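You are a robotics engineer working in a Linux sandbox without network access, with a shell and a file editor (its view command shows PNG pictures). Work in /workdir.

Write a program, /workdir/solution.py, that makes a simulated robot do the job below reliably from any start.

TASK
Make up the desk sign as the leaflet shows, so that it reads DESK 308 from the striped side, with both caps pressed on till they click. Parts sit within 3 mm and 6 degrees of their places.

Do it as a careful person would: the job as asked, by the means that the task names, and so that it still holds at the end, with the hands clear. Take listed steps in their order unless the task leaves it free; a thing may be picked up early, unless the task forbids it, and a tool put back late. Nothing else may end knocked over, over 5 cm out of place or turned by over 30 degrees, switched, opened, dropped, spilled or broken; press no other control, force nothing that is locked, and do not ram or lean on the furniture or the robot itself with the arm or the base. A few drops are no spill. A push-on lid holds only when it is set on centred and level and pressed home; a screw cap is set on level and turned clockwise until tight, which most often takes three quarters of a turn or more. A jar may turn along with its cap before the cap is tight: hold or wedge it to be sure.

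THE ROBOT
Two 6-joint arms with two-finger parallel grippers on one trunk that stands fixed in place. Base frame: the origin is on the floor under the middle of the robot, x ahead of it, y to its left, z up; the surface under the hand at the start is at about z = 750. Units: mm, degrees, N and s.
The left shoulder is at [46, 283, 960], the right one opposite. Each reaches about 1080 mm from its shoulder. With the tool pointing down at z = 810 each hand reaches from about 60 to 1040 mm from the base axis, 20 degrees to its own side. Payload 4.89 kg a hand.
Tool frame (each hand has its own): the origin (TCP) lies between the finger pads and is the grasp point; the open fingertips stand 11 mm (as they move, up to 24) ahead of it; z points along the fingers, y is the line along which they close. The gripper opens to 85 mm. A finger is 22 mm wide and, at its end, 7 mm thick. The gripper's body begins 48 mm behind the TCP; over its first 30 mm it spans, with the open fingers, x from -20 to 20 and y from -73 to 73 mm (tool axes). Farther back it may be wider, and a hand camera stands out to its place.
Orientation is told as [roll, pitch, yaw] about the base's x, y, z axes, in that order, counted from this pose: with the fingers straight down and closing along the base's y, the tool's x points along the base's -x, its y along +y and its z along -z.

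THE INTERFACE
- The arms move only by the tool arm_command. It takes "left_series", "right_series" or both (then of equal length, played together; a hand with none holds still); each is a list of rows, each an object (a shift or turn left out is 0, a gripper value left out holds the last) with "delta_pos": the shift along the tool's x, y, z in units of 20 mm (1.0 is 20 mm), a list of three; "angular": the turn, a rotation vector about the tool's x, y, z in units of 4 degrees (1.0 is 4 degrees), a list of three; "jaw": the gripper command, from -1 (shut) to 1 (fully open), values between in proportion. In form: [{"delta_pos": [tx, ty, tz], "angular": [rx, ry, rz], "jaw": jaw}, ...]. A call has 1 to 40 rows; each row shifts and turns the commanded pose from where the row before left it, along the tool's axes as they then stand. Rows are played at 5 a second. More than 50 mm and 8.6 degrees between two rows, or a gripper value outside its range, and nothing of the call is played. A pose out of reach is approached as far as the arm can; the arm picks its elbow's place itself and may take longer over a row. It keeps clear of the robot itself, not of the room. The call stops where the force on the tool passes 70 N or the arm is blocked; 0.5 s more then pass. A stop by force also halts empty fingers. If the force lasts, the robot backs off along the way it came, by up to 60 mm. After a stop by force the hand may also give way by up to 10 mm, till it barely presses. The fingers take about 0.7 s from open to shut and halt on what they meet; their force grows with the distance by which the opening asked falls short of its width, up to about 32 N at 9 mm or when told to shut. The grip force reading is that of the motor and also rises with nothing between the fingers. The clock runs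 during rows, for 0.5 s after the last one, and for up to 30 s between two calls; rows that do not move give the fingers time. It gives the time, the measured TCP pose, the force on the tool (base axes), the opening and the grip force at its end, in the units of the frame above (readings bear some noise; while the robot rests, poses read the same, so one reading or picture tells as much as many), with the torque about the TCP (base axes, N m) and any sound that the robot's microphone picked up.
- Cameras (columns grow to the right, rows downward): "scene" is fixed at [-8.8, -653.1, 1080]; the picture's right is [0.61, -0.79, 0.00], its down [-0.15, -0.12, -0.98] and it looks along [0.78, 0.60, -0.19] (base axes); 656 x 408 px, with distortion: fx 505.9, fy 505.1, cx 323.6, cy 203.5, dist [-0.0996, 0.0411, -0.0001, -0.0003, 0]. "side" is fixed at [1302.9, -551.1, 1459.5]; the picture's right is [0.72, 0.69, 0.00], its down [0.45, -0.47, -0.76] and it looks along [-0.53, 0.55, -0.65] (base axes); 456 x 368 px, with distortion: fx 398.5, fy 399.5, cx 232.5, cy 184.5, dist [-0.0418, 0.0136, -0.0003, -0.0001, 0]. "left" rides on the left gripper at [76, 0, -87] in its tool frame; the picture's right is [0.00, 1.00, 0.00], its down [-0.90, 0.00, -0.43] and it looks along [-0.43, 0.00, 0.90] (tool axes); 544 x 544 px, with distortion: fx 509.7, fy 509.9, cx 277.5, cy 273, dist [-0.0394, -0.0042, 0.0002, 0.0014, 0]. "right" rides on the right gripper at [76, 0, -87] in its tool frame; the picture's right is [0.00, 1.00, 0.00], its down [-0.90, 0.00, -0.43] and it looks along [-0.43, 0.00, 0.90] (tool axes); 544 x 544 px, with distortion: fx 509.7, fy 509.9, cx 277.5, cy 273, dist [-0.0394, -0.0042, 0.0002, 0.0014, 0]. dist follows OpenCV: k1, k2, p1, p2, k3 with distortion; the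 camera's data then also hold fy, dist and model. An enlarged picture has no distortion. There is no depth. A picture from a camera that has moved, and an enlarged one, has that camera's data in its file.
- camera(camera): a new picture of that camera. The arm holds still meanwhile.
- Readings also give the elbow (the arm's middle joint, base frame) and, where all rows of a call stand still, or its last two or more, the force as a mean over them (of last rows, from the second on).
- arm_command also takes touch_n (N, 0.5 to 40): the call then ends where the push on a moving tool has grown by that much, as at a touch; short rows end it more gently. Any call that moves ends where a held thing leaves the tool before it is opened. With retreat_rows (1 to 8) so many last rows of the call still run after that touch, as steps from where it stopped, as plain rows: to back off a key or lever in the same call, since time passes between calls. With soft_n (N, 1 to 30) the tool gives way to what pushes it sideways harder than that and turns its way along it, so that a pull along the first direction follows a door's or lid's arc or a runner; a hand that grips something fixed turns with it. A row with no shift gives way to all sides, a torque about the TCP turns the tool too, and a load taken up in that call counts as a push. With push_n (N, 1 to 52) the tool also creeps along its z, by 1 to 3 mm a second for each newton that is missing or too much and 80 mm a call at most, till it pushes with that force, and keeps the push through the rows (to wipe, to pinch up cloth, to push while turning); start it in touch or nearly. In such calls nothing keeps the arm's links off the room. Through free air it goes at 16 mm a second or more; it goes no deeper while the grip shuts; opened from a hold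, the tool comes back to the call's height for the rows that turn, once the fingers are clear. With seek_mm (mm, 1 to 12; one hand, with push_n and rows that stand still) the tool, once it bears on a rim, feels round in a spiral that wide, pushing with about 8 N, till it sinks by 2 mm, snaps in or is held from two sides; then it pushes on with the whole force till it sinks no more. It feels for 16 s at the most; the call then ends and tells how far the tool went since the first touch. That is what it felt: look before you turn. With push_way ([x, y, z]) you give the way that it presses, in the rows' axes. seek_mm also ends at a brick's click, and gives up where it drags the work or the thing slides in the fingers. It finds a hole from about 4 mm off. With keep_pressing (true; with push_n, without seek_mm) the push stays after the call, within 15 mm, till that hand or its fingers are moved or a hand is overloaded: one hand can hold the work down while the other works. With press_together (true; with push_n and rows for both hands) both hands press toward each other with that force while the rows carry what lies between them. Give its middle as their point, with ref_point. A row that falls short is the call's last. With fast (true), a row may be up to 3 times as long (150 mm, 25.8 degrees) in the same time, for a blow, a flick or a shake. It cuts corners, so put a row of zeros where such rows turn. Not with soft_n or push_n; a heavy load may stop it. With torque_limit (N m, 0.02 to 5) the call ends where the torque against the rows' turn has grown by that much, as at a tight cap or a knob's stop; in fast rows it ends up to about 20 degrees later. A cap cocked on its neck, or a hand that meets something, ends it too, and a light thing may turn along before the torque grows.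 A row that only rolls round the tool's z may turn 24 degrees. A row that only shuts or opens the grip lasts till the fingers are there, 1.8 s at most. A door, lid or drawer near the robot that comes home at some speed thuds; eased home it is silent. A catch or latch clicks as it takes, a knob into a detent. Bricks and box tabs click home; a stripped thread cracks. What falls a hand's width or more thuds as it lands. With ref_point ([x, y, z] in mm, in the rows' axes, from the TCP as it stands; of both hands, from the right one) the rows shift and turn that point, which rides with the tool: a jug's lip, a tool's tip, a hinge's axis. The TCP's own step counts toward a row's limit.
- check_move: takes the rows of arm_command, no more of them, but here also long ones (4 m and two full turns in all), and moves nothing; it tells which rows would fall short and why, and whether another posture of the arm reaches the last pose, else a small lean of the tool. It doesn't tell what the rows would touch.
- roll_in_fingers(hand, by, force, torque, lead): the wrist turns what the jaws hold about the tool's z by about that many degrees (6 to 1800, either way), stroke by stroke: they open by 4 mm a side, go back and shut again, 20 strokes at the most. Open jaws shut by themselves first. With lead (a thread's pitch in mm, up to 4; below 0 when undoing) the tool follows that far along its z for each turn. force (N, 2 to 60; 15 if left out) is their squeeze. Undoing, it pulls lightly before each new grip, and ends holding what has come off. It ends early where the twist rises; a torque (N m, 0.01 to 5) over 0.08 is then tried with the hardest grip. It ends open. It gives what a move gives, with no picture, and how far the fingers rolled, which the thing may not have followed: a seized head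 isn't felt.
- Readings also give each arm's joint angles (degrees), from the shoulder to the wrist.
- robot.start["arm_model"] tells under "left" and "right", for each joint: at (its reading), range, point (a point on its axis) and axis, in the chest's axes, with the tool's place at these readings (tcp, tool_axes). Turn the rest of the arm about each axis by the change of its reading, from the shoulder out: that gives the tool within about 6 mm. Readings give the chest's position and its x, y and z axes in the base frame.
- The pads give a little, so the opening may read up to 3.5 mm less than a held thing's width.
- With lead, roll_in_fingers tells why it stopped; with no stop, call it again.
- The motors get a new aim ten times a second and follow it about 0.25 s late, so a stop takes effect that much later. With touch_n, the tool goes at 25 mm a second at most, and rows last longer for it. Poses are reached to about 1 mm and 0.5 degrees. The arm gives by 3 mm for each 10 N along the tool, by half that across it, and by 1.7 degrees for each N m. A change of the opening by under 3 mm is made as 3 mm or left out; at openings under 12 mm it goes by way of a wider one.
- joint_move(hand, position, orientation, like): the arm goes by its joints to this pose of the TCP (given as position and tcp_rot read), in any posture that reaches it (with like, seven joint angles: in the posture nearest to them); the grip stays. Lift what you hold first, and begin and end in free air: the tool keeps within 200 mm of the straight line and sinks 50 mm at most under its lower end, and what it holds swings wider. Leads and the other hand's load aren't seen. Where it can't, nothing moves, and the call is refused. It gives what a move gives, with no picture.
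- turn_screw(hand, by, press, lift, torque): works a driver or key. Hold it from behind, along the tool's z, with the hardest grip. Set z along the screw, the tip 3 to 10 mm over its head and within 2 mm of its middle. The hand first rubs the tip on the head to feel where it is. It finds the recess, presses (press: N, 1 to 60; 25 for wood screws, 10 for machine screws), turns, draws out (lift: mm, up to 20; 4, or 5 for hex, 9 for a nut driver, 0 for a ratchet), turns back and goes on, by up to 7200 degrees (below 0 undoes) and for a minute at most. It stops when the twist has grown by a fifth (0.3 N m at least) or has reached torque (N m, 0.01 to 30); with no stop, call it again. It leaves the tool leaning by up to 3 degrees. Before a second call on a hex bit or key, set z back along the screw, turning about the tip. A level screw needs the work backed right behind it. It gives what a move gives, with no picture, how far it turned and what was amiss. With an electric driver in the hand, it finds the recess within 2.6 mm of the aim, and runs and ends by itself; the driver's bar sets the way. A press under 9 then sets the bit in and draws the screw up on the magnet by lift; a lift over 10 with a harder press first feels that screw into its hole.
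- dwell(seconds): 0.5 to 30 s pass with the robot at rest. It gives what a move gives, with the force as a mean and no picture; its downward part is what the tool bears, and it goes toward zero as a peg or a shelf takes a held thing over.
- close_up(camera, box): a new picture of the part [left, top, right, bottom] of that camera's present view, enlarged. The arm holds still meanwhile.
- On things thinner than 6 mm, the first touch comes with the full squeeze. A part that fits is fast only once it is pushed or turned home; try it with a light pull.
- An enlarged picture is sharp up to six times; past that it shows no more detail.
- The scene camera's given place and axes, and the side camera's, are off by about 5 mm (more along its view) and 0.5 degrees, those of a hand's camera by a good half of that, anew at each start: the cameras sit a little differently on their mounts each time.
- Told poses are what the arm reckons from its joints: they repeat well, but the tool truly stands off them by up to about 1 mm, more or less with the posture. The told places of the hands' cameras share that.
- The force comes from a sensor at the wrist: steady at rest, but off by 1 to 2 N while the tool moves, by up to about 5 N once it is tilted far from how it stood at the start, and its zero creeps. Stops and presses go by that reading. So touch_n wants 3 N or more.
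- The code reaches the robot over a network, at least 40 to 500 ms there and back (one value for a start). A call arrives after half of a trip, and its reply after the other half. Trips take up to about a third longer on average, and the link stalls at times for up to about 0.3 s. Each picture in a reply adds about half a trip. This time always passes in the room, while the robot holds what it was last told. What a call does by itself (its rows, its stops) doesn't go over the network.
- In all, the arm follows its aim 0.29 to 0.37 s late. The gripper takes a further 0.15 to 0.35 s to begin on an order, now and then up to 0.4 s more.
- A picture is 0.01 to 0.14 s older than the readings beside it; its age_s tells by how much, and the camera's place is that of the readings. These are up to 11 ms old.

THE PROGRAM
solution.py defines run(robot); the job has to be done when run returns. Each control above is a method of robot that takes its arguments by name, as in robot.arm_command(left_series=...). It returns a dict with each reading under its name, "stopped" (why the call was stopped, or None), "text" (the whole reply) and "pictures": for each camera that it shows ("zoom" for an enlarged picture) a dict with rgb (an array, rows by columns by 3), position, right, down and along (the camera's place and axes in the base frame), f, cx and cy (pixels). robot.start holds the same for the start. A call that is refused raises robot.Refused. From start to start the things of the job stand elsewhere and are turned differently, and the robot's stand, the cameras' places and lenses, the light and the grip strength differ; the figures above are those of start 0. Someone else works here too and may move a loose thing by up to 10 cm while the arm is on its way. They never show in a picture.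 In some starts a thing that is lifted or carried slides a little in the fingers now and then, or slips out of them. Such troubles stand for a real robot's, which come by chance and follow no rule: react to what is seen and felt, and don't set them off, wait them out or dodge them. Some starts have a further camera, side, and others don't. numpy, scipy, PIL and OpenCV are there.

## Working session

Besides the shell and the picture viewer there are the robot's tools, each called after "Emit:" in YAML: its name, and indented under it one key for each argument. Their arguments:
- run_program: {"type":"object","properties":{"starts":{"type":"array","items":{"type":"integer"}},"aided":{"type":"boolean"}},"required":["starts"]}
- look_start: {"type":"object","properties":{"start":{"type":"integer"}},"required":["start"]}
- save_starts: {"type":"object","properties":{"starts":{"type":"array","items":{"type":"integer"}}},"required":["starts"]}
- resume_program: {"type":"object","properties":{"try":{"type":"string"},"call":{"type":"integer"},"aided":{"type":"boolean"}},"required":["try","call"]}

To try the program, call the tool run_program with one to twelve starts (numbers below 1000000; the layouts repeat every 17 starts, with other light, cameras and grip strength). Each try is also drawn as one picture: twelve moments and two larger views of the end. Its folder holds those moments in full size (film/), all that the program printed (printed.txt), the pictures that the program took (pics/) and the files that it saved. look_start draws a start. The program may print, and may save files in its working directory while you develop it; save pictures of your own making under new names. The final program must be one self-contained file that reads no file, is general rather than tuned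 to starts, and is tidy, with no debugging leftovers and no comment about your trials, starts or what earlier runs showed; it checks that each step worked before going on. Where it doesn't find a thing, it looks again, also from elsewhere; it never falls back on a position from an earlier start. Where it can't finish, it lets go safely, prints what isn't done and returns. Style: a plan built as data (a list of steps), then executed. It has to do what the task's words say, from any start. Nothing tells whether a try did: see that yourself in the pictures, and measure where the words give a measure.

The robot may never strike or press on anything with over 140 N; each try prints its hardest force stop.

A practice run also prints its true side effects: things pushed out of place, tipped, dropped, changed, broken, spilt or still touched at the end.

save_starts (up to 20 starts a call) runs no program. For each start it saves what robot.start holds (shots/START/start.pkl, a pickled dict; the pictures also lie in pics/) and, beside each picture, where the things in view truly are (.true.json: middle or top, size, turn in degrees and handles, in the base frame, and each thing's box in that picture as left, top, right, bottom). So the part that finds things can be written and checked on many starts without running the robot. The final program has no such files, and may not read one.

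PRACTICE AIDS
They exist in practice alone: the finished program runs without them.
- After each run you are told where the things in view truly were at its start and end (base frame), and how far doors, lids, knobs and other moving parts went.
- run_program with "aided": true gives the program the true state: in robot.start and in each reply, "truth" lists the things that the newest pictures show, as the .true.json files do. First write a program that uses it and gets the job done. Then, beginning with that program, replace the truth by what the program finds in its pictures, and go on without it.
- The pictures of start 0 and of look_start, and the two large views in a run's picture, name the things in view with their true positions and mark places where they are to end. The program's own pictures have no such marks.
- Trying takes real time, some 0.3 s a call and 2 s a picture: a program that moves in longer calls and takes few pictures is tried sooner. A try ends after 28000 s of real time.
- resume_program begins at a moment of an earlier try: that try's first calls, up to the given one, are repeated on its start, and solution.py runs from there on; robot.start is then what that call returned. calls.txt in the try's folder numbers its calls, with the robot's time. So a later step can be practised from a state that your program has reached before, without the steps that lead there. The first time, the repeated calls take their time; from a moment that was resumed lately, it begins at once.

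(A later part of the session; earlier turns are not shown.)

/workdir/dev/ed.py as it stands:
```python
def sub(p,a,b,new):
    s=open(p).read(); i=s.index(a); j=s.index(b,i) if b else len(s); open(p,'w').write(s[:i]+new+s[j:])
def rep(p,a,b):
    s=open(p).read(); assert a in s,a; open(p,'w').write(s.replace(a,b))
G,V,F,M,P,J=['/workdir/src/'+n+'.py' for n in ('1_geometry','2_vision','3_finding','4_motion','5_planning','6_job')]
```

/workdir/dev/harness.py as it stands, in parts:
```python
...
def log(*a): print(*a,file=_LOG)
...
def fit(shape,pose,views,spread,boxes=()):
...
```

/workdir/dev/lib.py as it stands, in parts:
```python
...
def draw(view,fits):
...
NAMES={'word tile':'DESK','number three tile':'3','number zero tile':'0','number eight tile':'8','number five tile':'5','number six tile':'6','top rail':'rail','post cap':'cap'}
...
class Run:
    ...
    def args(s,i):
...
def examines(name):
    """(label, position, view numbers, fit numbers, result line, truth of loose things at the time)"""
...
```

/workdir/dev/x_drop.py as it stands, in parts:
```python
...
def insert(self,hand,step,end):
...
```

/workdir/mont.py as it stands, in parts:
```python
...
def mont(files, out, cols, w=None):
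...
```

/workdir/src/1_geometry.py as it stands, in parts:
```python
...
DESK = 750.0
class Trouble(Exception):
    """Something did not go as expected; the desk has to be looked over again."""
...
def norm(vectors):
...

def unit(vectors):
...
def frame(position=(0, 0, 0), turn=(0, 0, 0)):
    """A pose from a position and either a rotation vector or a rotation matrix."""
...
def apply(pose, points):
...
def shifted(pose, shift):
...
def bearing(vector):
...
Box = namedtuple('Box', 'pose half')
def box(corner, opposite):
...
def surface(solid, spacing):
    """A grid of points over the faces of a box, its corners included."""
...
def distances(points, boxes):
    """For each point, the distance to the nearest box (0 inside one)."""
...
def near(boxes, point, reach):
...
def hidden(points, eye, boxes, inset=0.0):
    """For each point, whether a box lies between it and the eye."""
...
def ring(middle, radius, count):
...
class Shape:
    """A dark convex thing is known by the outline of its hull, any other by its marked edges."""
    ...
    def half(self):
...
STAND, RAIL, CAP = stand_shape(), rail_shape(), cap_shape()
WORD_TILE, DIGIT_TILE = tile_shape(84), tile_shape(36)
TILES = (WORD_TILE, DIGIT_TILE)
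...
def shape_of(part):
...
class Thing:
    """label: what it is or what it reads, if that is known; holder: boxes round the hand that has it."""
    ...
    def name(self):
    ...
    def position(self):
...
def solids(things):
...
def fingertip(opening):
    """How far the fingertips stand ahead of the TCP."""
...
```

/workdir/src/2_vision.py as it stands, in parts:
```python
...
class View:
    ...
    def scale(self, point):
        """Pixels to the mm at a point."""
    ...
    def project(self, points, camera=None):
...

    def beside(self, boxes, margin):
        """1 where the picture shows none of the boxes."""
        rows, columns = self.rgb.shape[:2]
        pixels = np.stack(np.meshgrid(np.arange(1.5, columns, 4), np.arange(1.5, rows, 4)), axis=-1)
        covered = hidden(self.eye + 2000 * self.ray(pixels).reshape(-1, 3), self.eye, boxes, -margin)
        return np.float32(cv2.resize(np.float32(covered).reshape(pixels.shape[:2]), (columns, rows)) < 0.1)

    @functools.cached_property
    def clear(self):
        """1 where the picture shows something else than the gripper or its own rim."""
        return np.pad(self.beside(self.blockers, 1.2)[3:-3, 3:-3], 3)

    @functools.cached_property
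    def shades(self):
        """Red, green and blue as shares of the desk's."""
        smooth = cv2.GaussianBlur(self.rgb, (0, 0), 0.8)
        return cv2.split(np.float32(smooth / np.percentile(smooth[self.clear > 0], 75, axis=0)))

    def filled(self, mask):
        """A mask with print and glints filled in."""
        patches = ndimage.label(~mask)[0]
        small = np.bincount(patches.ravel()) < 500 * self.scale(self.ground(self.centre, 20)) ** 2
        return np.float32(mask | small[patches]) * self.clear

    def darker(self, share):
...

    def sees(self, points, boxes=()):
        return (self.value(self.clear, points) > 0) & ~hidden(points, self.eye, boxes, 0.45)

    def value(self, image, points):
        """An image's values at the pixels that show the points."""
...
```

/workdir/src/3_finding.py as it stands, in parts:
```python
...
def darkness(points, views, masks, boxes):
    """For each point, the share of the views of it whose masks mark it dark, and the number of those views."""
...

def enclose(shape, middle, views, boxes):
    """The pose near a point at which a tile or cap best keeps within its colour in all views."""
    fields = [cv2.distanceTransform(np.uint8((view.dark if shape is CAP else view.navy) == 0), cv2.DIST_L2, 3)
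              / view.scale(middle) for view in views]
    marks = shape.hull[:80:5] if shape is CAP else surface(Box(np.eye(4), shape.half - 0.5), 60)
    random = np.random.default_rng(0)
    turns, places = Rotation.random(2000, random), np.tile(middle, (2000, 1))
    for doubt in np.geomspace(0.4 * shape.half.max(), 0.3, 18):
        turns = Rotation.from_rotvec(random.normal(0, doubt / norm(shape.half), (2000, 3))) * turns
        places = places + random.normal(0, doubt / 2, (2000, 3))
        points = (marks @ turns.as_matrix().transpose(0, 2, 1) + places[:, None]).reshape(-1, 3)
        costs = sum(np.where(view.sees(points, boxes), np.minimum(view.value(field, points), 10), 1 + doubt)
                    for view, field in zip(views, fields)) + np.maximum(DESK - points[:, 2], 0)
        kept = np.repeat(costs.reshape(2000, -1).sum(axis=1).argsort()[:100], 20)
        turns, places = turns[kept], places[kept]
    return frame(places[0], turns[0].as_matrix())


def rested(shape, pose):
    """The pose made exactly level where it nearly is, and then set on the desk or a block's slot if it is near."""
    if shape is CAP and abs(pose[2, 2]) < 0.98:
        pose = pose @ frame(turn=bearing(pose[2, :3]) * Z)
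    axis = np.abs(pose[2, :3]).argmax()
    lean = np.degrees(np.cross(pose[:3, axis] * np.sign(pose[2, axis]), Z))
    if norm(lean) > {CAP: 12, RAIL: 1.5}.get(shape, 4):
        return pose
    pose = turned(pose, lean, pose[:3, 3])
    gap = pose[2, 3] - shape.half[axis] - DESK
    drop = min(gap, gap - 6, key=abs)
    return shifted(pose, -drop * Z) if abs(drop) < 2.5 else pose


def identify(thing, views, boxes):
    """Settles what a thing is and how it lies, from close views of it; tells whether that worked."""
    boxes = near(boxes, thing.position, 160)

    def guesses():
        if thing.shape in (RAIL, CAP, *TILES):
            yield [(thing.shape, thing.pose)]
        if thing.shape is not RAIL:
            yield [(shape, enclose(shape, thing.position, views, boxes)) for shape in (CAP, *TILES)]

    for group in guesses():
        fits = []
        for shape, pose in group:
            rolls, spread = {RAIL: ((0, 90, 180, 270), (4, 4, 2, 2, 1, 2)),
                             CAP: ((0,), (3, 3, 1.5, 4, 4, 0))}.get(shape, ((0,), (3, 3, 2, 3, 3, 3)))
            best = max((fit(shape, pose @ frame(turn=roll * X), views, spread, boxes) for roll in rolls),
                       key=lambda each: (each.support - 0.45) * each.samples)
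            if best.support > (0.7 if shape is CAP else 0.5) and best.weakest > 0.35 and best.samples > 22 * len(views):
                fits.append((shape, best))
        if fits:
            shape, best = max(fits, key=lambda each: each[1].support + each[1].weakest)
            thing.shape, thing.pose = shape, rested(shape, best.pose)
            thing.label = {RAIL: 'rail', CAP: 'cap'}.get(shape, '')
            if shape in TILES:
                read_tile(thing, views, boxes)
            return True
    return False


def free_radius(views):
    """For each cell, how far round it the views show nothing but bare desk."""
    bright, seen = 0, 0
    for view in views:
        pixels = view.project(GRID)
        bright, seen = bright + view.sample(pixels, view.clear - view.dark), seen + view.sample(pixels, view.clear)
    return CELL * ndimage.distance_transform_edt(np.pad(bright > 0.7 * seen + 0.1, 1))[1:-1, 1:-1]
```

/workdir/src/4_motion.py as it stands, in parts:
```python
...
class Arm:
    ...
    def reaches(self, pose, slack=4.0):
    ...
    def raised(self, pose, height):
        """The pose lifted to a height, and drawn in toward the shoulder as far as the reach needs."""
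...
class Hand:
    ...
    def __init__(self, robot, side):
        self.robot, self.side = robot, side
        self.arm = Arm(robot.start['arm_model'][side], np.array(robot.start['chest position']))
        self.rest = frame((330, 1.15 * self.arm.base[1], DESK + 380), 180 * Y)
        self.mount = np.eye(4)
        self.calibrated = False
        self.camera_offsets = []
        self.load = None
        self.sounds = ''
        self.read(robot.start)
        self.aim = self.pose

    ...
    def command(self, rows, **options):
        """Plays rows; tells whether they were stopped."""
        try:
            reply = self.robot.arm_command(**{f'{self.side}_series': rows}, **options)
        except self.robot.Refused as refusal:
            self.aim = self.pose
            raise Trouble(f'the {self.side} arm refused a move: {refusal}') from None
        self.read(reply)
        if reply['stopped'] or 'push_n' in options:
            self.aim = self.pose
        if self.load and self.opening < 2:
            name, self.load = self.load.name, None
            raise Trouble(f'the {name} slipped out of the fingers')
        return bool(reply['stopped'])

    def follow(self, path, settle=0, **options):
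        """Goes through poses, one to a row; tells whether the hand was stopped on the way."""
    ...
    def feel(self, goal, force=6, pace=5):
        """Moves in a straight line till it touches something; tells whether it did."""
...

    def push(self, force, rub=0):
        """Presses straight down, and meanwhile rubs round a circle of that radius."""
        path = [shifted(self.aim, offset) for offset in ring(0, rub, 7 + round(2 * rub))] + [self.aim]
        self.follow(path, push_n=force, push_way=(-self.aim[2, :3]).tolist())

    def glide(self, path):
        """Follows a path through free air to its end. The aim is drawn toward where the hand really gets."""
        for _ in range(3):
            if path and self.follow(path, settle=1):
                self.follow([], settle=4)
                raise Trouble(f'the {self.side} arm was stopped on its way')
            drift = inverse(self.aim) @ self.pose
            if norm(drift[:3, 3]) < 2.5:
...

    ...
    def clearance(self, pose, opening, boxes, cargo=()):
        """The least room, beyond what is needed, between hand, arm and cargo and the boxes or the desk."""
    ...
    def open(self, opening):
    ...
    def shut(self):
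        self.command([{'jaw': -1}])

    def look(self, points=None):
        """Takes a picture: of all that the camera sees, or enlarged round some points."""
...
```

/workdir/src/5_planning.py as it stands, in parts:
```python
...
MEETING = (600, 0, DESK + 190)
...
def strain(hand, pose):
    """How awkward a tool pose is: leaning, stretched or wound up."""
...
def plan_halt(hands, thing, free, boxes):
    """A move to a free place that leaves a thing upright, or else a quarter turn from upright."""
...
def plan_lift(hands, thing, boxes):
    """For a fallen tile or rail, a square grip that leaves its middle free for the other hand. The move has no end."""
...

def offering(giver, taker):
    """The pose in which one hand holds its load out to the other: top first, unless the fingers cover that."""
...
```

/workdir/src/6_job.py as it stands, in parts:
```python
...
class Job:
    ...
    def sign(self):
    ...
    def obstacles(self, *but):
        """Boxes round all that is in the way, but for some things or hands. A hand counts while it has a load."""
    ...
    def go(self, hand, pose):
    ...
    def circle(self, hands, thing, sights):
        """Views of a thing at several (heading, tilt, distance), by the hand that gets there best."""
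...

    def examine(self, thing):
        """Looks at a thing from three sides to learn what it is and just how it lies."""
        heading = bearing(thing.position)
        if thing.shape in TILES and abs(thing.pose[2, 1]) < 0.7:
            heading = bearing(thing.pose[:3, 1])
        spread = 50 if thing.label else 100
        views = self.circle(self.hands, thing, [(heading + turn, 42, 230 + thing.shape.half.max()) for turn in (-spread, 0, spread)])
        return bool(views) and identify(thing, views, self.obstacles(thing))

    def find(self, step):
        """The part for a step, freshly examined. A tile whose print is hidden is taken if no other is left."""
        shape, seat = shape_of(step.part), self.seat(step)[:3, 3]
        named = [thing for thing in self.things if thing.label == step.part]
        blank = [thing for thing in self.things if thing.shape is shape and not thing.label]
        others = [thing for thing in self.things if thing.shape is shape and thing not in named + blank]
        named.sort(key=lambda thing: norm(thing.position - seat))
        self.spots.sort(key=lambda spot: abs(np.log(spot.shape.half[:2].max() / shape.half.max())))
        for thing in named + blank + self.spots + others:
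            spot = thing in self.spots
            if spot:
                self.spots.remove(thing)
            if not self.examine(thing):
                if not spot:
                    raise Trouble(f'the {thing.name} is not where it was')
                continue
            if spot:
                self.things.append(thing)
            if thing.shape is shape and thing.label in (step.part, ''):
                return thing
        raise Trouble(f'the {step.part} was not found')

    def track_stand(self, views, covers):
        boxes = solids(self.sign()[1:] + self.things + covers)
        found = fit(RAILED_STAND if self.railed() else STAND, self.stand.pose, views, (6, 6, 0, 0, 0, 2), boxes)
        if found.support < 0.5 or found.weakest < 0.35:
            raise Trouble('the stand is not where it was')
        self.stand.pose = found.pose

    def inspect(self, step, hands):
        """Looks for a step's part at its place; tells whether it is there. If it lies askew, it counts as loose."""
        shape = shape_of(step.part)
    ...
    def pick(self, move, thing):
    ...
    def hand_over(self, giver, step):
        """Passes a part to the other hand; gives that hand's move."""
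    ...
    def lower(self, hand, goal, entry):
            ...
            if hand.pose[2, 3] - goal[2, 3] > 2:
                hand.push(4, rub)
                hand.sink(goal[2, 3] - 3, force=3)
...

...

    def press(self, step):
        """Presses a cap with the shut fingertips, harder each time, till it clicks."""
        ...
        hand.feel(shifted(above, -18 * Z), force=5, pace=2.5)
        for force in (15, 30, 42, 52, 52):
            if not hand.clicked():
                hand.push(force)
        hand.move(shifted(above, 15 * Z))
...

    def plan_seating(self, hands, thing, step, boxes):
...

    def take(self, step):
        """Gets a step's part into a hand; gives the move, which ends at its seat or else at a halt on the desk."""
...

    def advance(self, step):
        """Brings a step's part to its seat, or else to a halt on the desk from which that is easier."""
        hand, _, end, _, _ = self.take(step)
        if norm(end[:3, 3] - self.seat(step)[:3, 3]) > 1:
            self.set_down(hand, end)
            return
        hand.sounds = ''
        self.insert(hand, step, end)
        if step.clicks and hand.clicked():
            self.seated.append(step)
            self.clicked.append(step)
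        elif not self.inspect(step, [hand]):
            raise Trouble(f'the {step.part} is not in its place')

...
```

View /workdir/pics/m1.png

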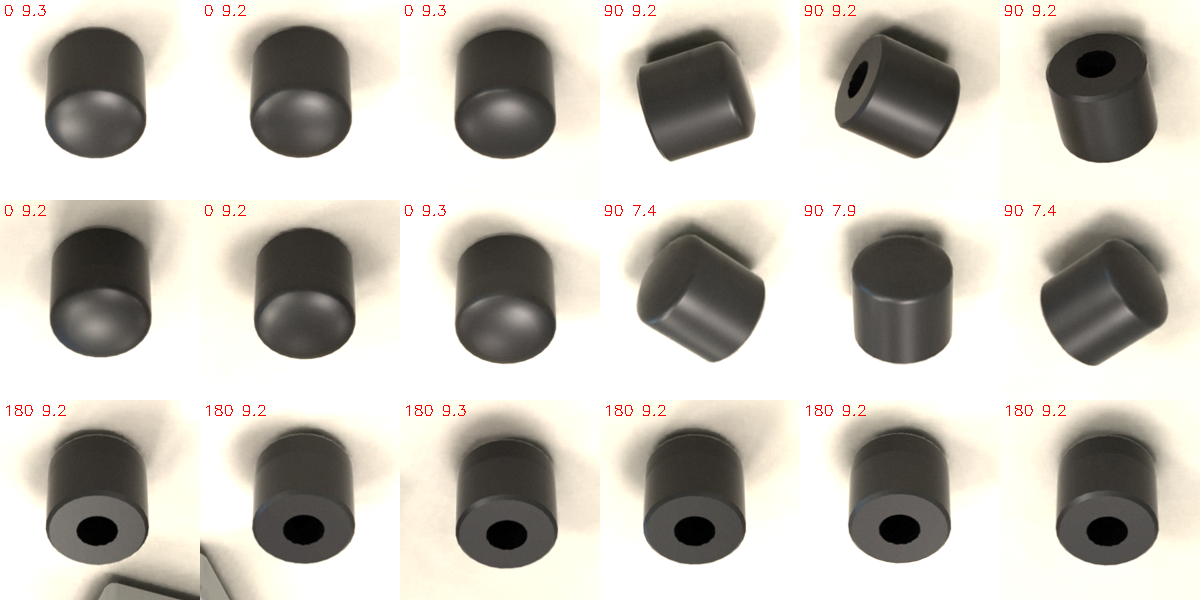

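```bash
cd /workdir/dev && cat > e7.py <<'E'
from ed import *
rep(V,'''    def sees(self, points''','''    @functools.cached_property
    def rims(self):
        """For 16 directions, the pixels to the nearest edge at which something dark ends in that direction."""
        shade = np.log(cv2.GaussianBlur(self.shades[0], (0, 0), 0.8) + 0.1)
        right, down = (np.int16(1000 * cv2.Sobel(shade, cv2.CV_32F, *order)) for order in ((1, 0), (0, 1)))
        edges = (cv2.Canny(right, down, 160, 360, L2gradient=True) > 0) & (cv2.erode(self.shades[0], np.ones((5, 5))) < 0.7)
        return np.stack([cv2.distanceTransform(np.uint8(~edges | (np.cos(np.arctan2(down, right) - angle) < 0.92)), cv2.DIST_L2, 3)
                         for angle in np.arange(16) * np.pi / 8])

    def sees(self, points''')
sub(F,'def enclose(','def rested(','''def read_cap(cap, views, boxes):
    """Turns a cap's axes over if the black of its hole shows at the top, or fails to show at the bottom."""
    ends = [(view, end) for view in views for end in (-1, 1) if view.sees(cap.position[None], boxes)[0]]
    if ends:
        view, end = max(ends, key=lambda each: each[1] * cap.pose[:3, 2] @ unit(each[0].eye - cap.position))
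        face = np.vstack([ring(7 * end * Z, radius, 8 * radius) for radius in range(1, 6)])
        black, grey = np.percentile(view.value(view.shades[1], apply(cap.pose, face)), (10, 65))
        if (black < 0.38 * grey) == (end > 0):
            cap.pose = fit(CAP, cap.pose @ frame(-Z, 180 * X), views, (1, 1, 2, 2, 2, 0), boxes).pose


def tile_poses(middle, views, boxes):
    """A few (shape, pose) near a point at which a tile's outline follows the edges in all views."""
    cells = middle + 3 * (np.indices((61, 61, 61)).reshape(3, -1).T - 30)
    seen = [view.sees(cells, boxes) for view in views]
    dark, count = darkness(cells, views, [view.darker(0.72) for view in views], boxes)
    unlikely = np.where(count > 0, 1 - dark, 0.5) + (cells[:, 2] < DESK - 2) + (distances(cells, boxes) == 0)
    shares = np.linspace(0.1, 0.9, 4)[:, None, None, None]

    def cell(points):
        return np.clip(np.rint((points - middle) / 3).astype(int) + 30, 0, 60) @ (61 * 61, 61, 1)

    def misfit(shape, turns, places, reach):
        corners = (shape.half * [(1, 0, 1), (1, 0, -1), (-1, 0, -1), (-1, 0, 1)]) @ turns.transpose(0, 2, 1)
        cost = unlikely[cell(places[:, None] + 0.8 * shares * corners)].mean(axis=(0, 2)) / 2
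        corners = corners + places[:, None]
        rim = cell(corners + shares * (np.roll(corners, 1, axis=1) - corners))
        for view, visible in zip(views, seen):
            pixels = view.project(corners)
            sides = np.roll(pixels, 1, axis=1) - pixels
            out = unit(sides)[..., ::-1] * (1, -1)
            out *= np.sign((out * (pixels - pixels.mean(axis=1, keepdims=True))).sum(axis=2, keepdims=True))
            thick = np.abs((out * (view.project(corners + 2.3 * turns[:, None, :, 1]) - pixels)).sum(axis=2, keepdims=True))
            spots = np.clip(pixels + thick * out + shares * sides + 0.5, 0, len(view.rgb) - 1).astype(int)
            way = np.rint(np.arctan2(out[..., 1], out[..., 0]) * 8 / np.pi).astype(int) % 16
            off = np.minimum(view.rims[way, spots[..., 1], spots[..., 0]] / (reach * view.scale(middle)), 1)
            cost += np.where(visible[rim], off, 0.65).mean(axis=(0, 2)) / len(views)
        return cost

    random, found = np.random.default_rng(0), []
    for shape in TILES:
        turns, places = Rotation.random(60000, random).as_matrix(), random.normal(middle - 8 * Z, (11, 11, 17), (60000, 3))
        kept = misfit(shape, turns, places, 14).argsort()[:500]
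        for reach in np.geomspace(14, 2, 16):
            size = (24 * len(kept), 3)
            turns = Rotation.from_rotvec(random.normal(0, reach / 90, size)).as_matrix() @ turns[kept].repeat(24, axis=0)
            places = random.normal(places[kept].repeat(24, axis=0), reach / 5)
            costs = misfit(shape, turns, places, reach).reshape(-1, 24)
            kept = (24 * np.arange(len(costs)) + costs.argmin(axis=1))[costs.min(axis=1).argsort()[:int(0.8 * len(costs))]]
        found += [(shape, frame(places[index], turns[index])) for index in kept[:2]]
    return found


def cap_poses(middle, boxes):
    """(shape, pose) for the ways in which a cap can rest at a place, on the desk or on what is below it."""
    column = np.linspace(middle, np.r_[middle[:2], DESK], 100)
    place = np.r_[middle[:2], column[distances(column, boxes) == 0, 2].max(initial=DESK) + CAP.half[2]]
    return [(CAP, frame(place))] + [(CAP, frame(place, heading * Z) @ frame(turn=90 * Y)) for heading in range(0, 180, 20)]


''')
sub(F,'def identify(','def free_radius(','''def identify(thing, views, boxes):
    """Settles what a thing is and how it lies, from close views of it; tells whether that worked."""
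    boxes = near(boxes, thing.position, 160)

    def guesses():
        if thing.shape is RAIL:
            yield [(RAIL, thing.pose @ frame(turn=roll * X)) for roll in (0, 90, 180, 270)]
            return
        if thing.shape in (CAP, *TILES):
            yield [(thing.shape, thing.pose)]
        yield cap_poses(thing.position, boxes) + tile_poses(thing.position, views, boxes)

    for group in guesses():
        spreads = {RAIL: (4, 4, 2, 2, 1, 2), CAP: (3, 3, 3, 8, 8, 0)}
        fits = [(shape, fit(shape, pose, views, spreads.get(shape, (3, 3, 2, 3, 3, 3)), boxes)) for shape, pose in group]
        fits = [(shape, each) for shape, each in fits
                if each.support > (0.7 if shape is CAP else 0.5) and each.weakest > 0.35 and each.samples > 22 * len(views)]
        if fits:
            shape, best = max(fits, key=lambda each: (each[1].support - 0.45) * each[1].samples)
            thing.shape, thing.pose, thing.label = shape, best.pose, {RAIL: 'rail', CAP: 'cap'}.get(shape, '')
            if shape is not RAIL:
                (read_cap if shape is CAP else read_tile)(thing, views, boxes)
            thing.pose = rested(shape, thing.pose)
            return True
    return False


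''')
E
python3 e7.py; cat > t20.py <<'E'
from lib import *
import time, multiprocessing as mp
cv2.setNumThreads(1)
def job(name):
    r=Run(name); out=[]; far=[]
    for e in examines(name):
        d,k,t=e['true']
        if not e['fits'] or (d<45 and (t[2]<3 and abs(t[0][2]-784)<1 or (e['label']=='rail' and t[2]<3))): continue
        sh,p,vs,_,B=r.args(e['fits'][0])
        th=Thing(Shape([box((-9,-9,-9),(9,9,9))]),frame(e['pos']),'spot') if e['label']=='spot' else Thing(sh,frame(e['pos'],p[:3,:3]),e['label'])
        if d>45 and len(far)>=int(os.environ.get('FAR',6)): continue
        t0=time.time(); ok=identify(th,vs,B)
        txt=f"{e['views'][0]} {NAMES[k]} z{t[0][2]:.0f} t{t[2]} -> "+(f"{th.name} {int(th.shape.half[0])} e{norm(th.position-t[0]):.1f} t{np.degrees(np.arccos(np.clip(th.pose[2,2],-1,1))):.0f}" if ok else 'F')
        if d>45: far.append(txt if ok else '.')
        else: out.append(txt)
    return f'{name} {time.time()-t0:.0f}s: '+' | '.join(out)+'  FAR '+' '.join(far)
for l in mp.Pool(10).map(job,sys.argv[1:] or [f'021_start{s}' for s in (28,29,30,31,32,33,35,38)]+['020_start26','020_start0']): print(l)
E
nproc; export OMP_NUM_THREADS=1 OPENBLAS_NUM_THREADS=1; time python3 t20.py
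```

```text
2
021_start28 1s: 113 DESK z796 t0 -> DESK tile 42 e0.7 t0 | 156 DESK z796 t0 -> DESK tile 42 e0.7 t0 | 277 0 z752 t90 -> tile 18 e0.6 t90 | 389 0 z752 t90 -> tile 18 e0.6 t90 | 493 0 z752 t90 -> tile 18 e0.6 t90 | 515 0 z752 t90 -> tile 18 e0.6 t90  FAR . . . . . .
021_start29 4s: 151 DESK z759 t76 -> tile 42 e0.6 t105 | 197 DESK z759 t76 -> tile 42 e0.8 t105 | 257 DESK z759 t76 -> tile 42 e0.6 t75 | 323 DESK z759 t76 -> tile 42 e0.8 t105 | 456 DESK z760 t75 -> tile 42 e1.7 t106 | 534 cap z758 t0 -> cap 7 e0.5 t0 | 574 DESK z760 t75 -> tile 42 e1.5 t106 | 638 3 z752 t90 -> tile 18 e0.8 t90 | 644 3 z752 t90 -> tile 18 e0.8 t90 | 684 DESK z760 t75 -> tile 42 e1.1 t74 | 808 DESK z760 t75 -> tile 42 e0.4 t106 | 926 0 z752 t90 -> tile 18 e0.7 t90  FAR . . . . 203 3 z784 t0 -> tile 18 e396.0 t124 .
021_start30 0s: 190 cap z758 t0 -> cap 7 e0.9 t0 | 197 0 z805 t0 -> tile 18 e0.3 t180 | 289 0 z805 t0 -> tile 18 e0.4 t0 | 316 3 z794 t0 -> F | 384 DESK z794 t0 -> tile 42 e16.1 t4 | 391 0 z805 t0 -> tile 18 e0.3 t0 | 424 3 z794 t0 -> F | 544 8 z778 t1 -> 8 tile 18 e0.6 t0  FAR . 177 5 z784 t0 -> tile 18 e68.9 t89 183 0 z805 t0 -> tile 18 e25.1 t49 . . .
021_start31 21s: 111 DESK z784 t6 -> DESK tile 42 e1.5 t6 | 202 3 z752 t90 -> tile 18 e0.9 t90  FAR .
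021_start32 0s: 142 3 z778 t2 -> 3 tile 18 e0.8 t0 | 218 3 z778 t2 -> 3 tile 18 e1.0 t0 | 242 DESK z794 t0 -> 8 tile 18 e17.6 t90 | 312 3 z778 t2 -> 3 tile 18 e1.1 t0 | 350 DESK z794 t0 -> 8 tile 18 e17.7 t90 | 362 DESK z794 t0 -> F | 426 3 z778 t2 -> 3 tile 18 e1.1 t0 | 530 0 z778 t1 -> 0 tile 18 e0.5 t0 | 582 8 z778 t1 -> 8 tile 18 e0.0 t0 | 643 cap z758 t0 -> cap 7 e1.0 t0 | 696 cap z758 t90 -> cap 7 e0.6 t90 | 792 cap z758 t0 -> cap 7 e1.0 t0 | 831 cap z758 t90 -> cap 7 e1.4 t90 | 884 cap z758 t180 -> cap 7 e1.1 t180 | 980 cap z758 t180 -> cap 7 e1.3 t180 | 1075 cap z758 t180 -> cap 7 e1.0 t180 | 1171 cap z758 t180 -> cap 7 e0.7 t180  FAR . . . . . .
021_start33 11s: 113 DESK z813 t36 -> tile 42 e0.4 t36 | 181 DESK z813 t36 -> tile 42 e0.9 t144 | 255 DESK z813 t36 -> tile 42 e0.9 t144 | 315 DESK z813 t36 -> tile 42 e0.8 t36 | 456 3 z752 t90 -> 3 tile 18 e1.0 t90  FAR . . . . . .
021_start35 14s: 123 DESK z752 t90 -> tile 42 e2.0 t90 | 181 DESK z752 t90 -> tile 42 e2.0 t90 | 239 DESK z752 t90 -> tile 42 e1.9 t90 | 297 DESK z752 t90 -> tile 42 e1.9 t90  FAR . . . . .
021_start38 12s: 122 DESK z752 t90 -> tile 42 e0.8 t90  FAR . .
020_start26 14s: 189 DESK z752 t90 -> DESK tile 42 e1.0 t90 | 272 DESK z752 t90 -> DESK tile 42 e1.0 t90 | 285 DESK z752 t90 -> tile 42 e1.6 t90 | 292 DESK z752 t90 -> DESK tile 42 e0.8 t90  FAR . . . . . .
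020_start0 22s: 139 3 z752 t90 -> tile 18 e0.6 t90 | 160 3 z752 t90 -> tile 18 e0.9 t90 | 181 3 z752 t90 -> 3 tile 18 e0.7 t90  FAR 
real	3m34.033s
user	6m33.550s
sys	0m8.967s
```

```bash
cd /workdir/dev && cat > t21.py <<'E'
from lib import *
import lib, time, multiprocessing as mp
cv2.setNumThreads(1)
def job(name):
    r=Run(name); out=[]
    for e in examines(name):
        d,k,t=e['true']
        if not e['fits'] or e['label'] not in ('spot',''): continue
        sh,p,vs,_,B=r.args(e['fits'][0])
        for sh,p in tile_poses(e['pos'],vs,B):
            f=fit(sh,p,vs,(3,3,2,3,3,3),B)
            if f.support>0.45 and f.weakest>0.3:
                face=apply(f.pose,[(x,0,z) for x in np.linspace(-.85,.85,7)*sh.half[0] for z in np.linspace(-24,24,7)])
                nv,c=darkness(face,vs,[v.navy for v in vs],B); dk,c=darkness(face,vs,[v.darker(.72) for v in vs],B)
                out.append((name[-2:],e['views'][0],int(sh.half[0]),bool(norm(f.pose[:3,3]-t[0])<3 and sh is shape_of(NAMES[k])),f.support,f.weakest,f.samples/len(vs),(nv*c).sum()/max(1,c.sum()),(dk*c).sum()/max(1,c.sum()),(distances(face,B)<1).mean(),f.pose,B))
    return out
R=sum(mp.Pool(2).map(job,[f'021_start{s}' for s in (28,29,30,31,32,33,35,38)]+['020_start26','020_start0'],1),[])
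pickle.dump(R,open('cands.pkl','wb'))
E
export OMP_NUM_THREADS=1 OPENBLAS_NUM_THREADS=1; time python3 t21.py; cat > t22.py <<'E'
from lib import *
R=pickle.load(open('cands.pkl','rb'))
T=np.array([r[4:10] for r in R if r[3]]); print(len(T),'true: min',T.min(0),'p10',np.percentile(T,10,axis=0),'max',T.max(0))
tr={r[:2] for r in R if r[3]}; seen=set()
for r in R:
    if r[:4] in seen: continue
    seen.add(r[:4])
    if (not r[3] and r[:2] not in tr) or (r[3] and r[4]<.8): print(*r[:4],np.array(r[4:10]))
E
python3 t22.py
```

```text
100 true: min [ 0.46  0.31 28.67  0.    0.    0.  ] p10 [ 0.64  0.5  36.23  0.    0.    0.  ] max [ 1.    0.99 69.67  1.    1.    1.  ]
28 313 18 True [ 0.64  0.44 34.    0.    0.    1.  ]
28 389 18 True [ 0.79  0.75 57.67  1.    1.    0.  ]
28 433 18 False [ 0.55  0.32 37.    0.27  0.96  0.65]
29 151 42 True [ 0.73  0.56 69.33  1.    1.    0.  ]
29 197 42 True [ 0.7   0.57 69.33  1.    1.    0.  ]
29 203 18 False [ 0.58  0.57 48.    0.    1.    0.  ]
29 257 42 True [ 0.75  0.62 69.33  1.    1.    0.  ]
29 297 18 False [ 0.5   0.44 60.33  0.29  0.87  0.16]
29 323 42 True [ 0.75  0.61 69.33  1.    1.    0.  ]
29 336 42 False [ 0.59  0.41 34.33  0.04  0.86  0.22]
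29 435 18 False [ 0.49  0.41 34.67  0.36  0.82  0.8 ]
29 449 18 False [ 0.51  0.43 56.33  0.21  0.48  0.71]
29 456 42 True [ 0.59  0.45 68.    1.    1.    0.  ]
29 534 18 False [ 0.52  0.38 40.67  0.    1.    0.  ]
29 567 18 False [ 0.45  0.41 45.67  0.28  0.92  0.14]
29 574 42 True [ 0.56  0.5  68.33  0.99  1.    0.  ]
29 670 42 False [ 0.5   0.41 68.    0.01  1.    0.  ]
29 670 18 False [ 0.52  0.35 68.    0.    1.    0.  ]
29 684 42 True [ 0.64  0.54 69.    1.    1.    0.  ]
29 751 18 False [ 0.45  0.33 41.33  0.27  0.89  0.  ]
29 764 18 False [ 0.54  0.33 41.33  0.    0.83  0.08]
29 782 18 False [ 0.53  0.38 68.    0.01  1.    0.  ]
29 808 42 True [ 0.57  0.41 69.33  1.    1.    0.  ]
30 177 18 False [ 0.75  0.64 33.    0.19  1.    0.  ]
30 183 18 False [ 0.65  0.54 26.33  0.92  1.    0.  ]
30 275 42 False [ 0.9   0.8  22.33  0.1   1.    0.  ]
30 275 18 False [ 0.78  0.71 32.67  0.19  1.    0.  ]
30 296 18 True [ 0.77  0.66 37.    0.    0.    1.  ]
30 316 42 False [ 0.48  0.35 52.33  0.93  1.    0.  ]
30 377 42 False [ 0.52  0.31 26.33  0.31  0.76  0.24]
30 377 18 False [ 0.66  0.5  31.67  0.5   0.5   0.86]
30 384 42 False [ 0.53  0.37 34.67  0.89  0.96  0.  ]
30 482 18 True [ 0.64  0.31 43.67  0.37  0.96  0.29]
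32 242 18 False [ 0.53  0.48 27.    0.61  1.    0.31]
32 318 18 False [ 0.56  0.38 37.    0.28  0.93  0.14]
32 350 18 False [ 0.52  0.45 31.67  0.63  1.    0.2 ]
32 432 18 False [ 0.55  0.45 34.    0.26  0.91  0.16]
33 139 18 False [ 0.57  0.45 43.    0.4   0.97  0.53]
33 206 42 False [ 0.59  0.4  22.    0.23  0.82  0.1 ]
33 213 18 True [ 0.54  0.36 39.33  0.43  0.98  0.8 ]
33 273 18 False [ 0.56  0.43 45.    0.4   0.98  0.43]
33 347 18 False [ 0.54  0.38 44.67  0.37  0.97  0.43]
33 456 18 True [ 0.75  0.71 69.    1.    1.    0.  ]
35 117 18 False [ 0.56  0.42 36.    0.42  0.97  0.43]
35 233 18 False [ 0.52  0.35 43.67  0.49  0.92  0.37]
26 202 18 False [ 0.47  0.43 49.67  0.07  0.88  0.02]
26 208 18 False [ 0.46  0.38 69.33  0.    0.99  0.  ]
real	4m19.135s
user	8m21.837s
sys	0m5.169s
```

```bash
cd /workdir/dev && cat > t22.py <<'E'
from lib import *
R=pickle.load(open('cands.pkl','rb'))
R=[r for r in R if r[9]<0.3]; tr={r[:2] for r in R if r[3]}
print('true',sorted({(r[0],r[1],float(round(r[7],2)),round((r[4]-.45)*r[6])) for r in R if r[3] and (r[7]<.9 or (r[4]-.45)*r[6]<12)}))
print('false',sorted({(r[0],r[1],float(round(r[7],2)),round((r[4]-.45)*r[6]),r[:2] in tr) for r in R if not r[3] and r[7]>.15 and (r[4]-.45)*r[6]>4}))
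E
python3 t22.py; python3 - <<'E'
import sys; sys.path.insert(0,'/workdir/dev')
from lib import *
R=pickle.load(open('/workdir/dev/cands.pkl','rb')); ims=[]
for k in (('29',574),('30',177),('30',183)):
    c=max([r for r in R if r[:2]==k],key=lambda r:r[4]); r=Run('021_start'+k[0]); vs=[r.view(k[1]+i) for i in (0,2,4) if k[1]+i in r.meta]
    f=fit(WORD_TILE if c[2]==42 else DIGIT_TILE,c[10],vs,(1,1,1,1,1,1),c[11]); ims+=[draw(v,[f]) for v in vs]
mont(ims,'/workdir/pics/m1.png',3,380)
E
```

```text
true [('28', 113, 0.57, 29), ('28', 156, 0.56, 30), ('29', 456, 1.0, 9), ('29', 574, 0.99, 8), ('29', 808, 1.0, 8), ('30', 482, 0.37, 8), ('30', 482, 0.37, 15), ('32', 142, 0.5, 34), ('32', 218, 0.5, 35), ('32', 312, 0.5, 34), ('32', 426, 0.5, 31)]
false [('26', 189, 1.0, 14, True), ('26', 272, 0.98, 12, True), ('26', 272, 1.0, 14, True), ('26', 285, 1.0, 14, True), ('28', 113, 0.51, 15, True), ('28', 156, 0.52, 12, True), ('28', 156, 0.63, 14, True), ('28', 389, 0.76, 6, True), ('29', 151, 1.0, 15, True), ('29', 197, 1.0, 12, True), ('29', 257, 1.0, 13, True), ('29', 323, 1.0, 14, True), ('29', 684, 1.0, 13, True), ('30', 177, 0.19, 8, False), ('30', 177, 0.19, 10, False), ('30', 183, 0.92, 5, False), ('30', 275, 0.19, 11, False), ('32', 318, 0.28, 4, False), ('32', 426, 0.3, 10, True), ('33', 113, 0.9, 10, True), ('33', 181, 0.95, 14, True), ('35', 123, 1.0, 20, True), ('35', 181, 1.0, 20, True), ('35', 239, 1.0, 20, True), ('35', 297, 1.0, 20, True), ('38', 122, 1.0, 20, True), ('t0', 181, 0.72, 4, True)]
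```

View /workdir/pics/m1.png

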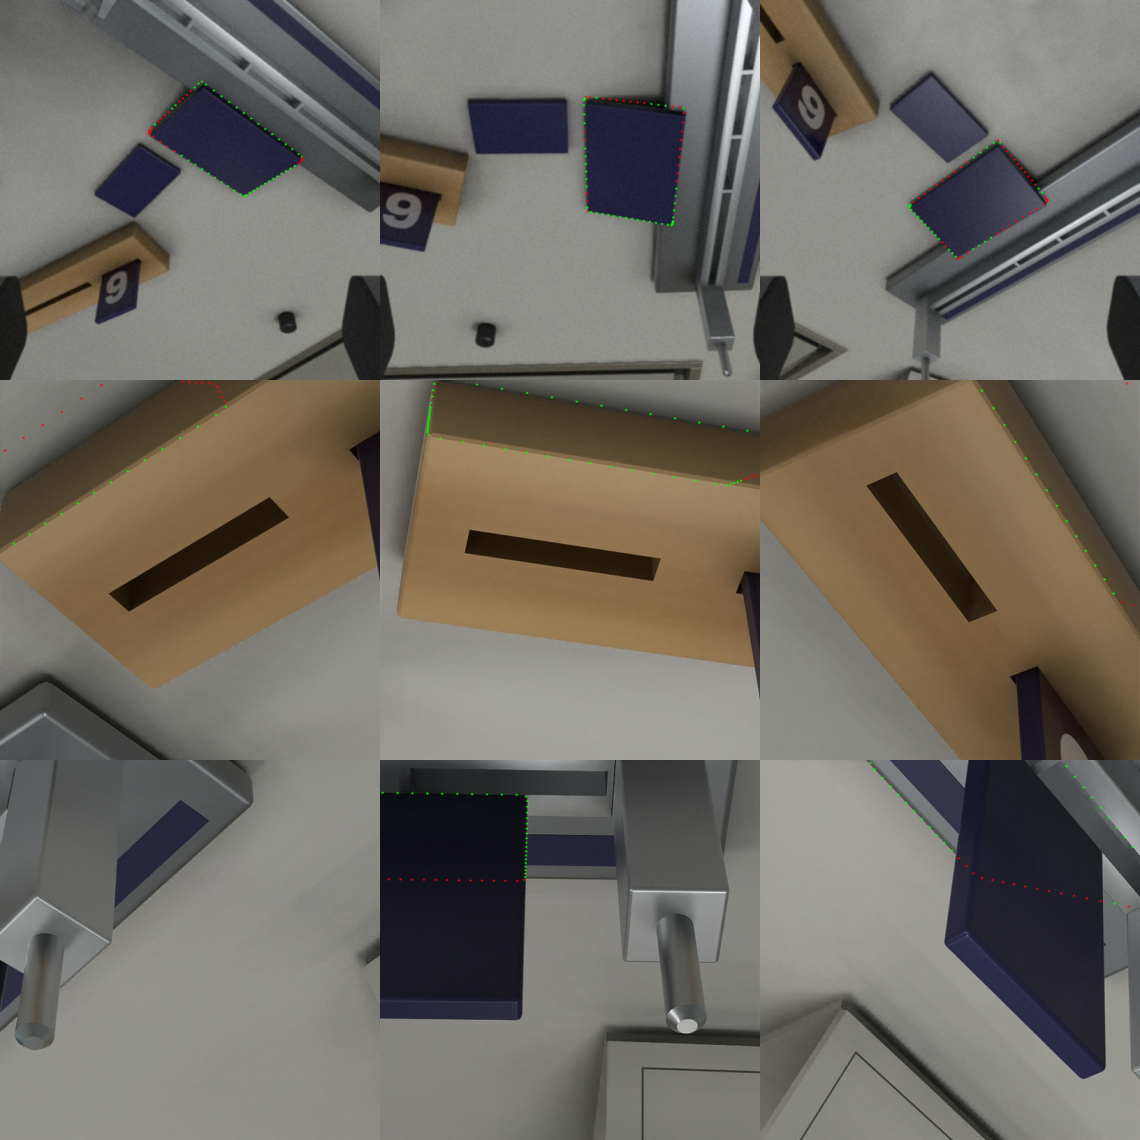

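```bash
cd /workdir/dev && cat > e8.py <<'E'
from ed import *
sub(F,'def identify(','def free_radius(','''def is_credible(shape, found, views, boxes):
    """Whether a fit rests on enough edges and, for a tile, has its colour and is not inside something else."""
    if found.support < (0.7 if shape is CAP else 0.5) or found.weakest < 0.35 or found.samples < 22 * len(views):
        return False
    if shape not in TILES:
        return True
    face = surface(Box(found.pose, 0.85 * shape.half), 6)
    share, count = darkness(face, views, [view.navy for view in views], boxes)
    return share @ count > 0.12 * count.sum() and np.mean(distances(face, boxes) == 0) < 0.33


def identify(thing, views, boxes):
    """Settles what a thing is and how it lies, from close views of it; tells whether that worked."""
    boxes = near(boxes, thing.position, 160)
    spreads = {RAIL: (4, 4, 2, 2, 1, 2), CAP: (3, 3, 3, 8, 8, 0)}

    def guesses():
        if thing.shape in (RAIL, CAP, *TILES):
            yield [(thing.shape, thing.pose @ frame(turn=roll * X)) for roll in range(0, 360, 90 if thing.shape is RAIL else 360)]
        if thing.shape is not RAIL:
            yield cap_poses(thing.position, boxes) + tile_poses(thing.position, views, boxes)

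    for group in guesses():
        fits = [(shape, fit(shape, pose, views, spreads.get(shape, (3, 3, 2, 3, 3, 3)), boxes)) for shape, pose in group]
        fits = [each for each in fits if is_credible(*each, views, boxes)]
        if fits:
            shape, best = max(fits, key=lambda each: (each[1].support - 0.45) * each[1].samples + 40 * each[1].weakest)
            thing.shape, thing.pose, thing.label = shape, best.pose, {RAIL: 'rail', CAP: 'cap'}.get(shape, '')
            if shape is not RAIL:
                (read_cap if shape is CAP else read_tile)(thing, views, boxes)
            thing.pose = rested(shape, thing.pose)
            return True
    return False


''')
# motion
rep(M,'''        if self.load and self.opening < 2:''','''        if self.load and self.opening < 0.6 * self.span:''')
rep(M,'''        self.load = None
        self.sounds''','''        self.load = None
        self.span = 0.0
        self.sounds''')
rep(M,'''        self.command([{'jaw': -1}])
''','''        self.command([{'jaw': -1}])
        self.span = self.opening
''')
sub(M,'    def push(self','    def glide(self','''    def push(self, force, shifts):
        """Presses straight down, and meanwhile goes through some shifts from where it is, one to a row."""
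        self.follow([shifted(self.aim, shift) for shift in shifts], push_n=force, push_way=(-self.aim[2, :3]).tolist())

''')
rep(J,'hand.push(4, rub)','hand.push(4, [*ring(0, rub, 7 + round(2 * rub)), 0])')
# planning
rep(P,'def offering(','''def plan_touch(hands, points, boxes):
    """(hand, pose at the first point) for the least awkward way of the shut fingertips to some points, or None."""
    options = []
    for hand, lean, swing, twist in itertools.product(hands, range(0, 46, 3), range(0, 360, 45), range(0, 360, 30)):
        heading = bearing(points[0] - hand.arm.base) + swing
        axes = frame(turn=heading * Z) @ frame(turn=(180 - lean) * Y) @ frame(turn=twist * Z)
        poses = [shifted(axes, point) @ frame(-fingertip(0) * Z) for point in points]
        options.append((max(strain(hand, pose) for pose in poses), hand, poses))
    for cost, hand, poses in sorted(options, key=lambda option: option[0]):
        if cost < np.inf and all(hand.arm.reaches(pose, 8) and hand.clearance(pose, 0, boxes) > 0 for pose in poses):
            return hand, poses[0]
    return None


def ways_out(thing, boxes):
    """Shifts that take a thing over the desk into more room or nearer the robot, best first."""
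    points = surface(Box(thing.pose, thing.shape.half - 2), 6)
    shifts = [shift for length in (60, 30) for shift in ring(0, length, 16)
              if all(distances(points + share * shift, boxes).min() > 0 for share in np.linspace(0.15, 1, 8))]
    return sorted(shifts, key=lambda shift: 0.2 * norm(thing.position + shift - MEETING)
                  - min(70, distances(points + shift, boxes).min()))[:6]


def offering(''')
sub(J,'    def press(self','        for force in (15','''    def poise(self, hand, pose):
        """Brings the shut fingertips over a pose and lowers them till they touch."""
        self.go(hand, hand.arm.raised(pose, DESK + 130))
        hand.shut()
        hand.move(shifted(pose, 10 * Z))
        hand.sounds = ''
        hand.feel(shifted(pose, -18 * Z), force=4, pace=2)

    def drag(self, thing):
        """Draws a thing that cannot be gripped where it lies into the open, under the fingertips."""
        boxes = self.obstacles(thing)
        top = thing.position + (thing.shape.half / np.maximum(np.abs(thing.pose[2, :3]), 0.01)).min() * Z
        for shift in ways_out(thing, boxes):
            touch = plan_touch(self.hands, np.linspace(top, top + shift, 3) + 8 * Z, boxes)
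            if touch:
                hand, pose = touch
                self.poise(hand, pose)
                hand.push(3, np.linspace(0 * shift, shift, 12))
                hand.move(hand.arm.raised(hand.aim, hand.aim[2, 3] + 30))
                thing.pose = shifted(thing.pose, shift)
                return
        raise Trouble(f'the {thing.name} cannot be got at where it is')

    def press(self, step):
        """Presses a cap with the shut fingertips, harder each time, till it clicks."""
        touch = plan_touch(self.hands, [apply(self.seat(step), (CAP.half[2] + 14) * Z)], self.obstacles())
        if not touch:
            raise Trouble('the cap is out of reach')
        hand, above = touch
        self.poise(hand, above)
''')
rep(J,'hand.push(force)','hand.push(force, [0] * 8)')
sub(J,'    def take(self','        if norm(end[:3, 3]','''    def advance(self, step):
        """Brings a step's part to its seat, or else to a place on the desk from which that is easier."""
        thing = self.find(step)
        boxes = self.obstacles(thing)
        farther_first = sorted(self.hands, key=lambda hand: -norm(hand.arm.base - self.seat(step)[:3, 3]))
        move = (self.plan_seating(self.hands, thing, step, boxes) or plan_lift(farther_first, thing, boxes)
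                or plan_halt(self.hands, thing, self.free, boxes))
        if not move:
            self.drag(thing)
            return
        self.pick(move, thing)
        hand, _, end, _, _ = self.hand_over(move.hand, step) if move.end is None else move
''')
sub(J,'    def examine(self','    def track_stand(','''    def examine(self, thing):
        """Looks at a thing from three sides to learn what it is and just how it lies."""
        heading = bearing(thing.position)
        if thing.shape in TILES and abs(thing.pose[2, 1]) < 0.7:
            heading = bearing(thing.pose[:3, 1])
        spread = 50 if thing.label and not near(solids(self.sign()), thing.position, 50) else 110
        views = self.circle(self.hands, thing, [(heading + turn, 42, 280) for turn in (-spread, 0, spread)])
        return bool(views) and identify(thing, views, self.obstacles(thing))

    def candidates(self, step):
        """Things that may be a step's part, likeliest first. Spots are looked into only as they come up."""
        shape, seat = shape_of(step.part), self.seat(step)[:3, 3]
        alike_things = sorted((thing for thing in self.things if thing.shape is shape), key=lambda thing: norm(thing.position - seat))
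        named = [thing for thing in alike_things if thing.label == step.part]
        yield from named
        if shape is CAP:
            self.spots.sort(key=lambda spot: abs(np.log(spot.shape.half[:2].max() / 11)))
        while self.spots and shape is not RAIL:
            half = shape.half.max() * np.array([0.8, 0.8, 0.3]) + 15
            thing = Thing(Shape([box(-half, half)]), frame(self.spots.pop(0).position))
            if self.examine(thing):
                self.things.append(thing)
                if thing.shape is shape:
                    yield thing
        yield from (thing for thing in alike_things if thing not in named)

    def find(self, step):
        """The part for a step, freshly examined. A tile that is out of its block may have its print hidden."""
        blocks = solids(thing for thing in self.things if thing.label == 'block')
        for thing in self.candidates(step):
            if not self.examine(thing):
                if thing.label == step.part:
                    raise Trouble(f'the {thing.name} is not where it was')
            elif thing.label == step.part:
                return thing
            elif thing.shape is shape_of(step.part) and not thing.label and distances(thing.corners + 4 * Z, blocks).all():
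                return thing
        raise Trouble(f'the {step.part} was not found')

''')
E
python3 e8.py; export OMP_NUM_THREADS=1 OPENBLAS_NUM_THREADS=1; cat > t23.py <<'E'
from lib import *
# ordinary examines: navy share of standing tiles, hole ratio of upright caps
for s in [f'020_start{s}' for s in (19,20,22,23,25,27)]+[f'021_start{s}' for s in (28,29,30,31,32,33,35)]:
    r=Run(s); nv=[]; cp=[]
    for e in examines(s):
        if not e['fits'] or e['res'][0]!='T' or e['label'] in ('spot','rail'): continue
        A=r.args(e['fits'][0]); sh,p,vs,_,B=A; f=fit(*A)
        if f.support<.5: continue
        if sh in TILES:
            face=surface(Box(f.pose,0.85*sh.half),6); a,c=darkness(face,vs,[v.navy for v in vs],B); nv.append(a@c/c.sum())
        elif e['true'][2][2]<5:
            for v in vs:
                face=np.vstack([ring(7*Z,q,8*q) for q in range(1,6)]); b,g=np.percentile(v.value(v.shades[1],apply(f.pose,face)),(10,65)); cp.append(b/g)
    print(s,np.array(nv),min(cp,default=None))
E
python3 t23.py
```

```text
020_start19 [0.52 0.5  0.23 0.25] 0.5788627652348421
020_start20 [0.42 0.41 0.5  0.99 0.63] 0.5639693415738818
020_start22 [0.48 0.41 0.24 0.24] 0.6635886241361576
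020_start23 [0.46 0.46 0.23 0.27] 0.6128530984343251
020_start25 [0.29 0.31 0.34 0.34] 0.655032064936184
020_start27 [0.7  0.48 0.29 0.35] 0.6291606406694348
021_start28 [0.64 0.64 0.23 0.24 0.31 0.7  0.26 0.32 0.68 1.  ] None
021_start29 [0.41 0.42 0.35 0.23 0.21 0.23 0.37 0.24 0.21 0.24 0.23 0.21 0.24 0.33 0.36 0.24 0.21 0.23 0.24] None
021_start30 [0.34 0.36 0.3  0.34 0.32 0.34 0.31 0.33 0.33 0.35 0.34 0.31 0.31 0.99] None
021_start31 [0.37 0.28 0.36] None
021_start32 [0.42 0.37 0.34 0.45 0.4  0.51 0.33 0.46 0.42 0.49 0.34 0.46 0.41 0.51 0.32 0.45 0.42 0.51 0.45 0.99 0.51 1.  ] 0.697033319919417
021_start33 [0.71 0.59] None
021_start35 [0.44] None
```

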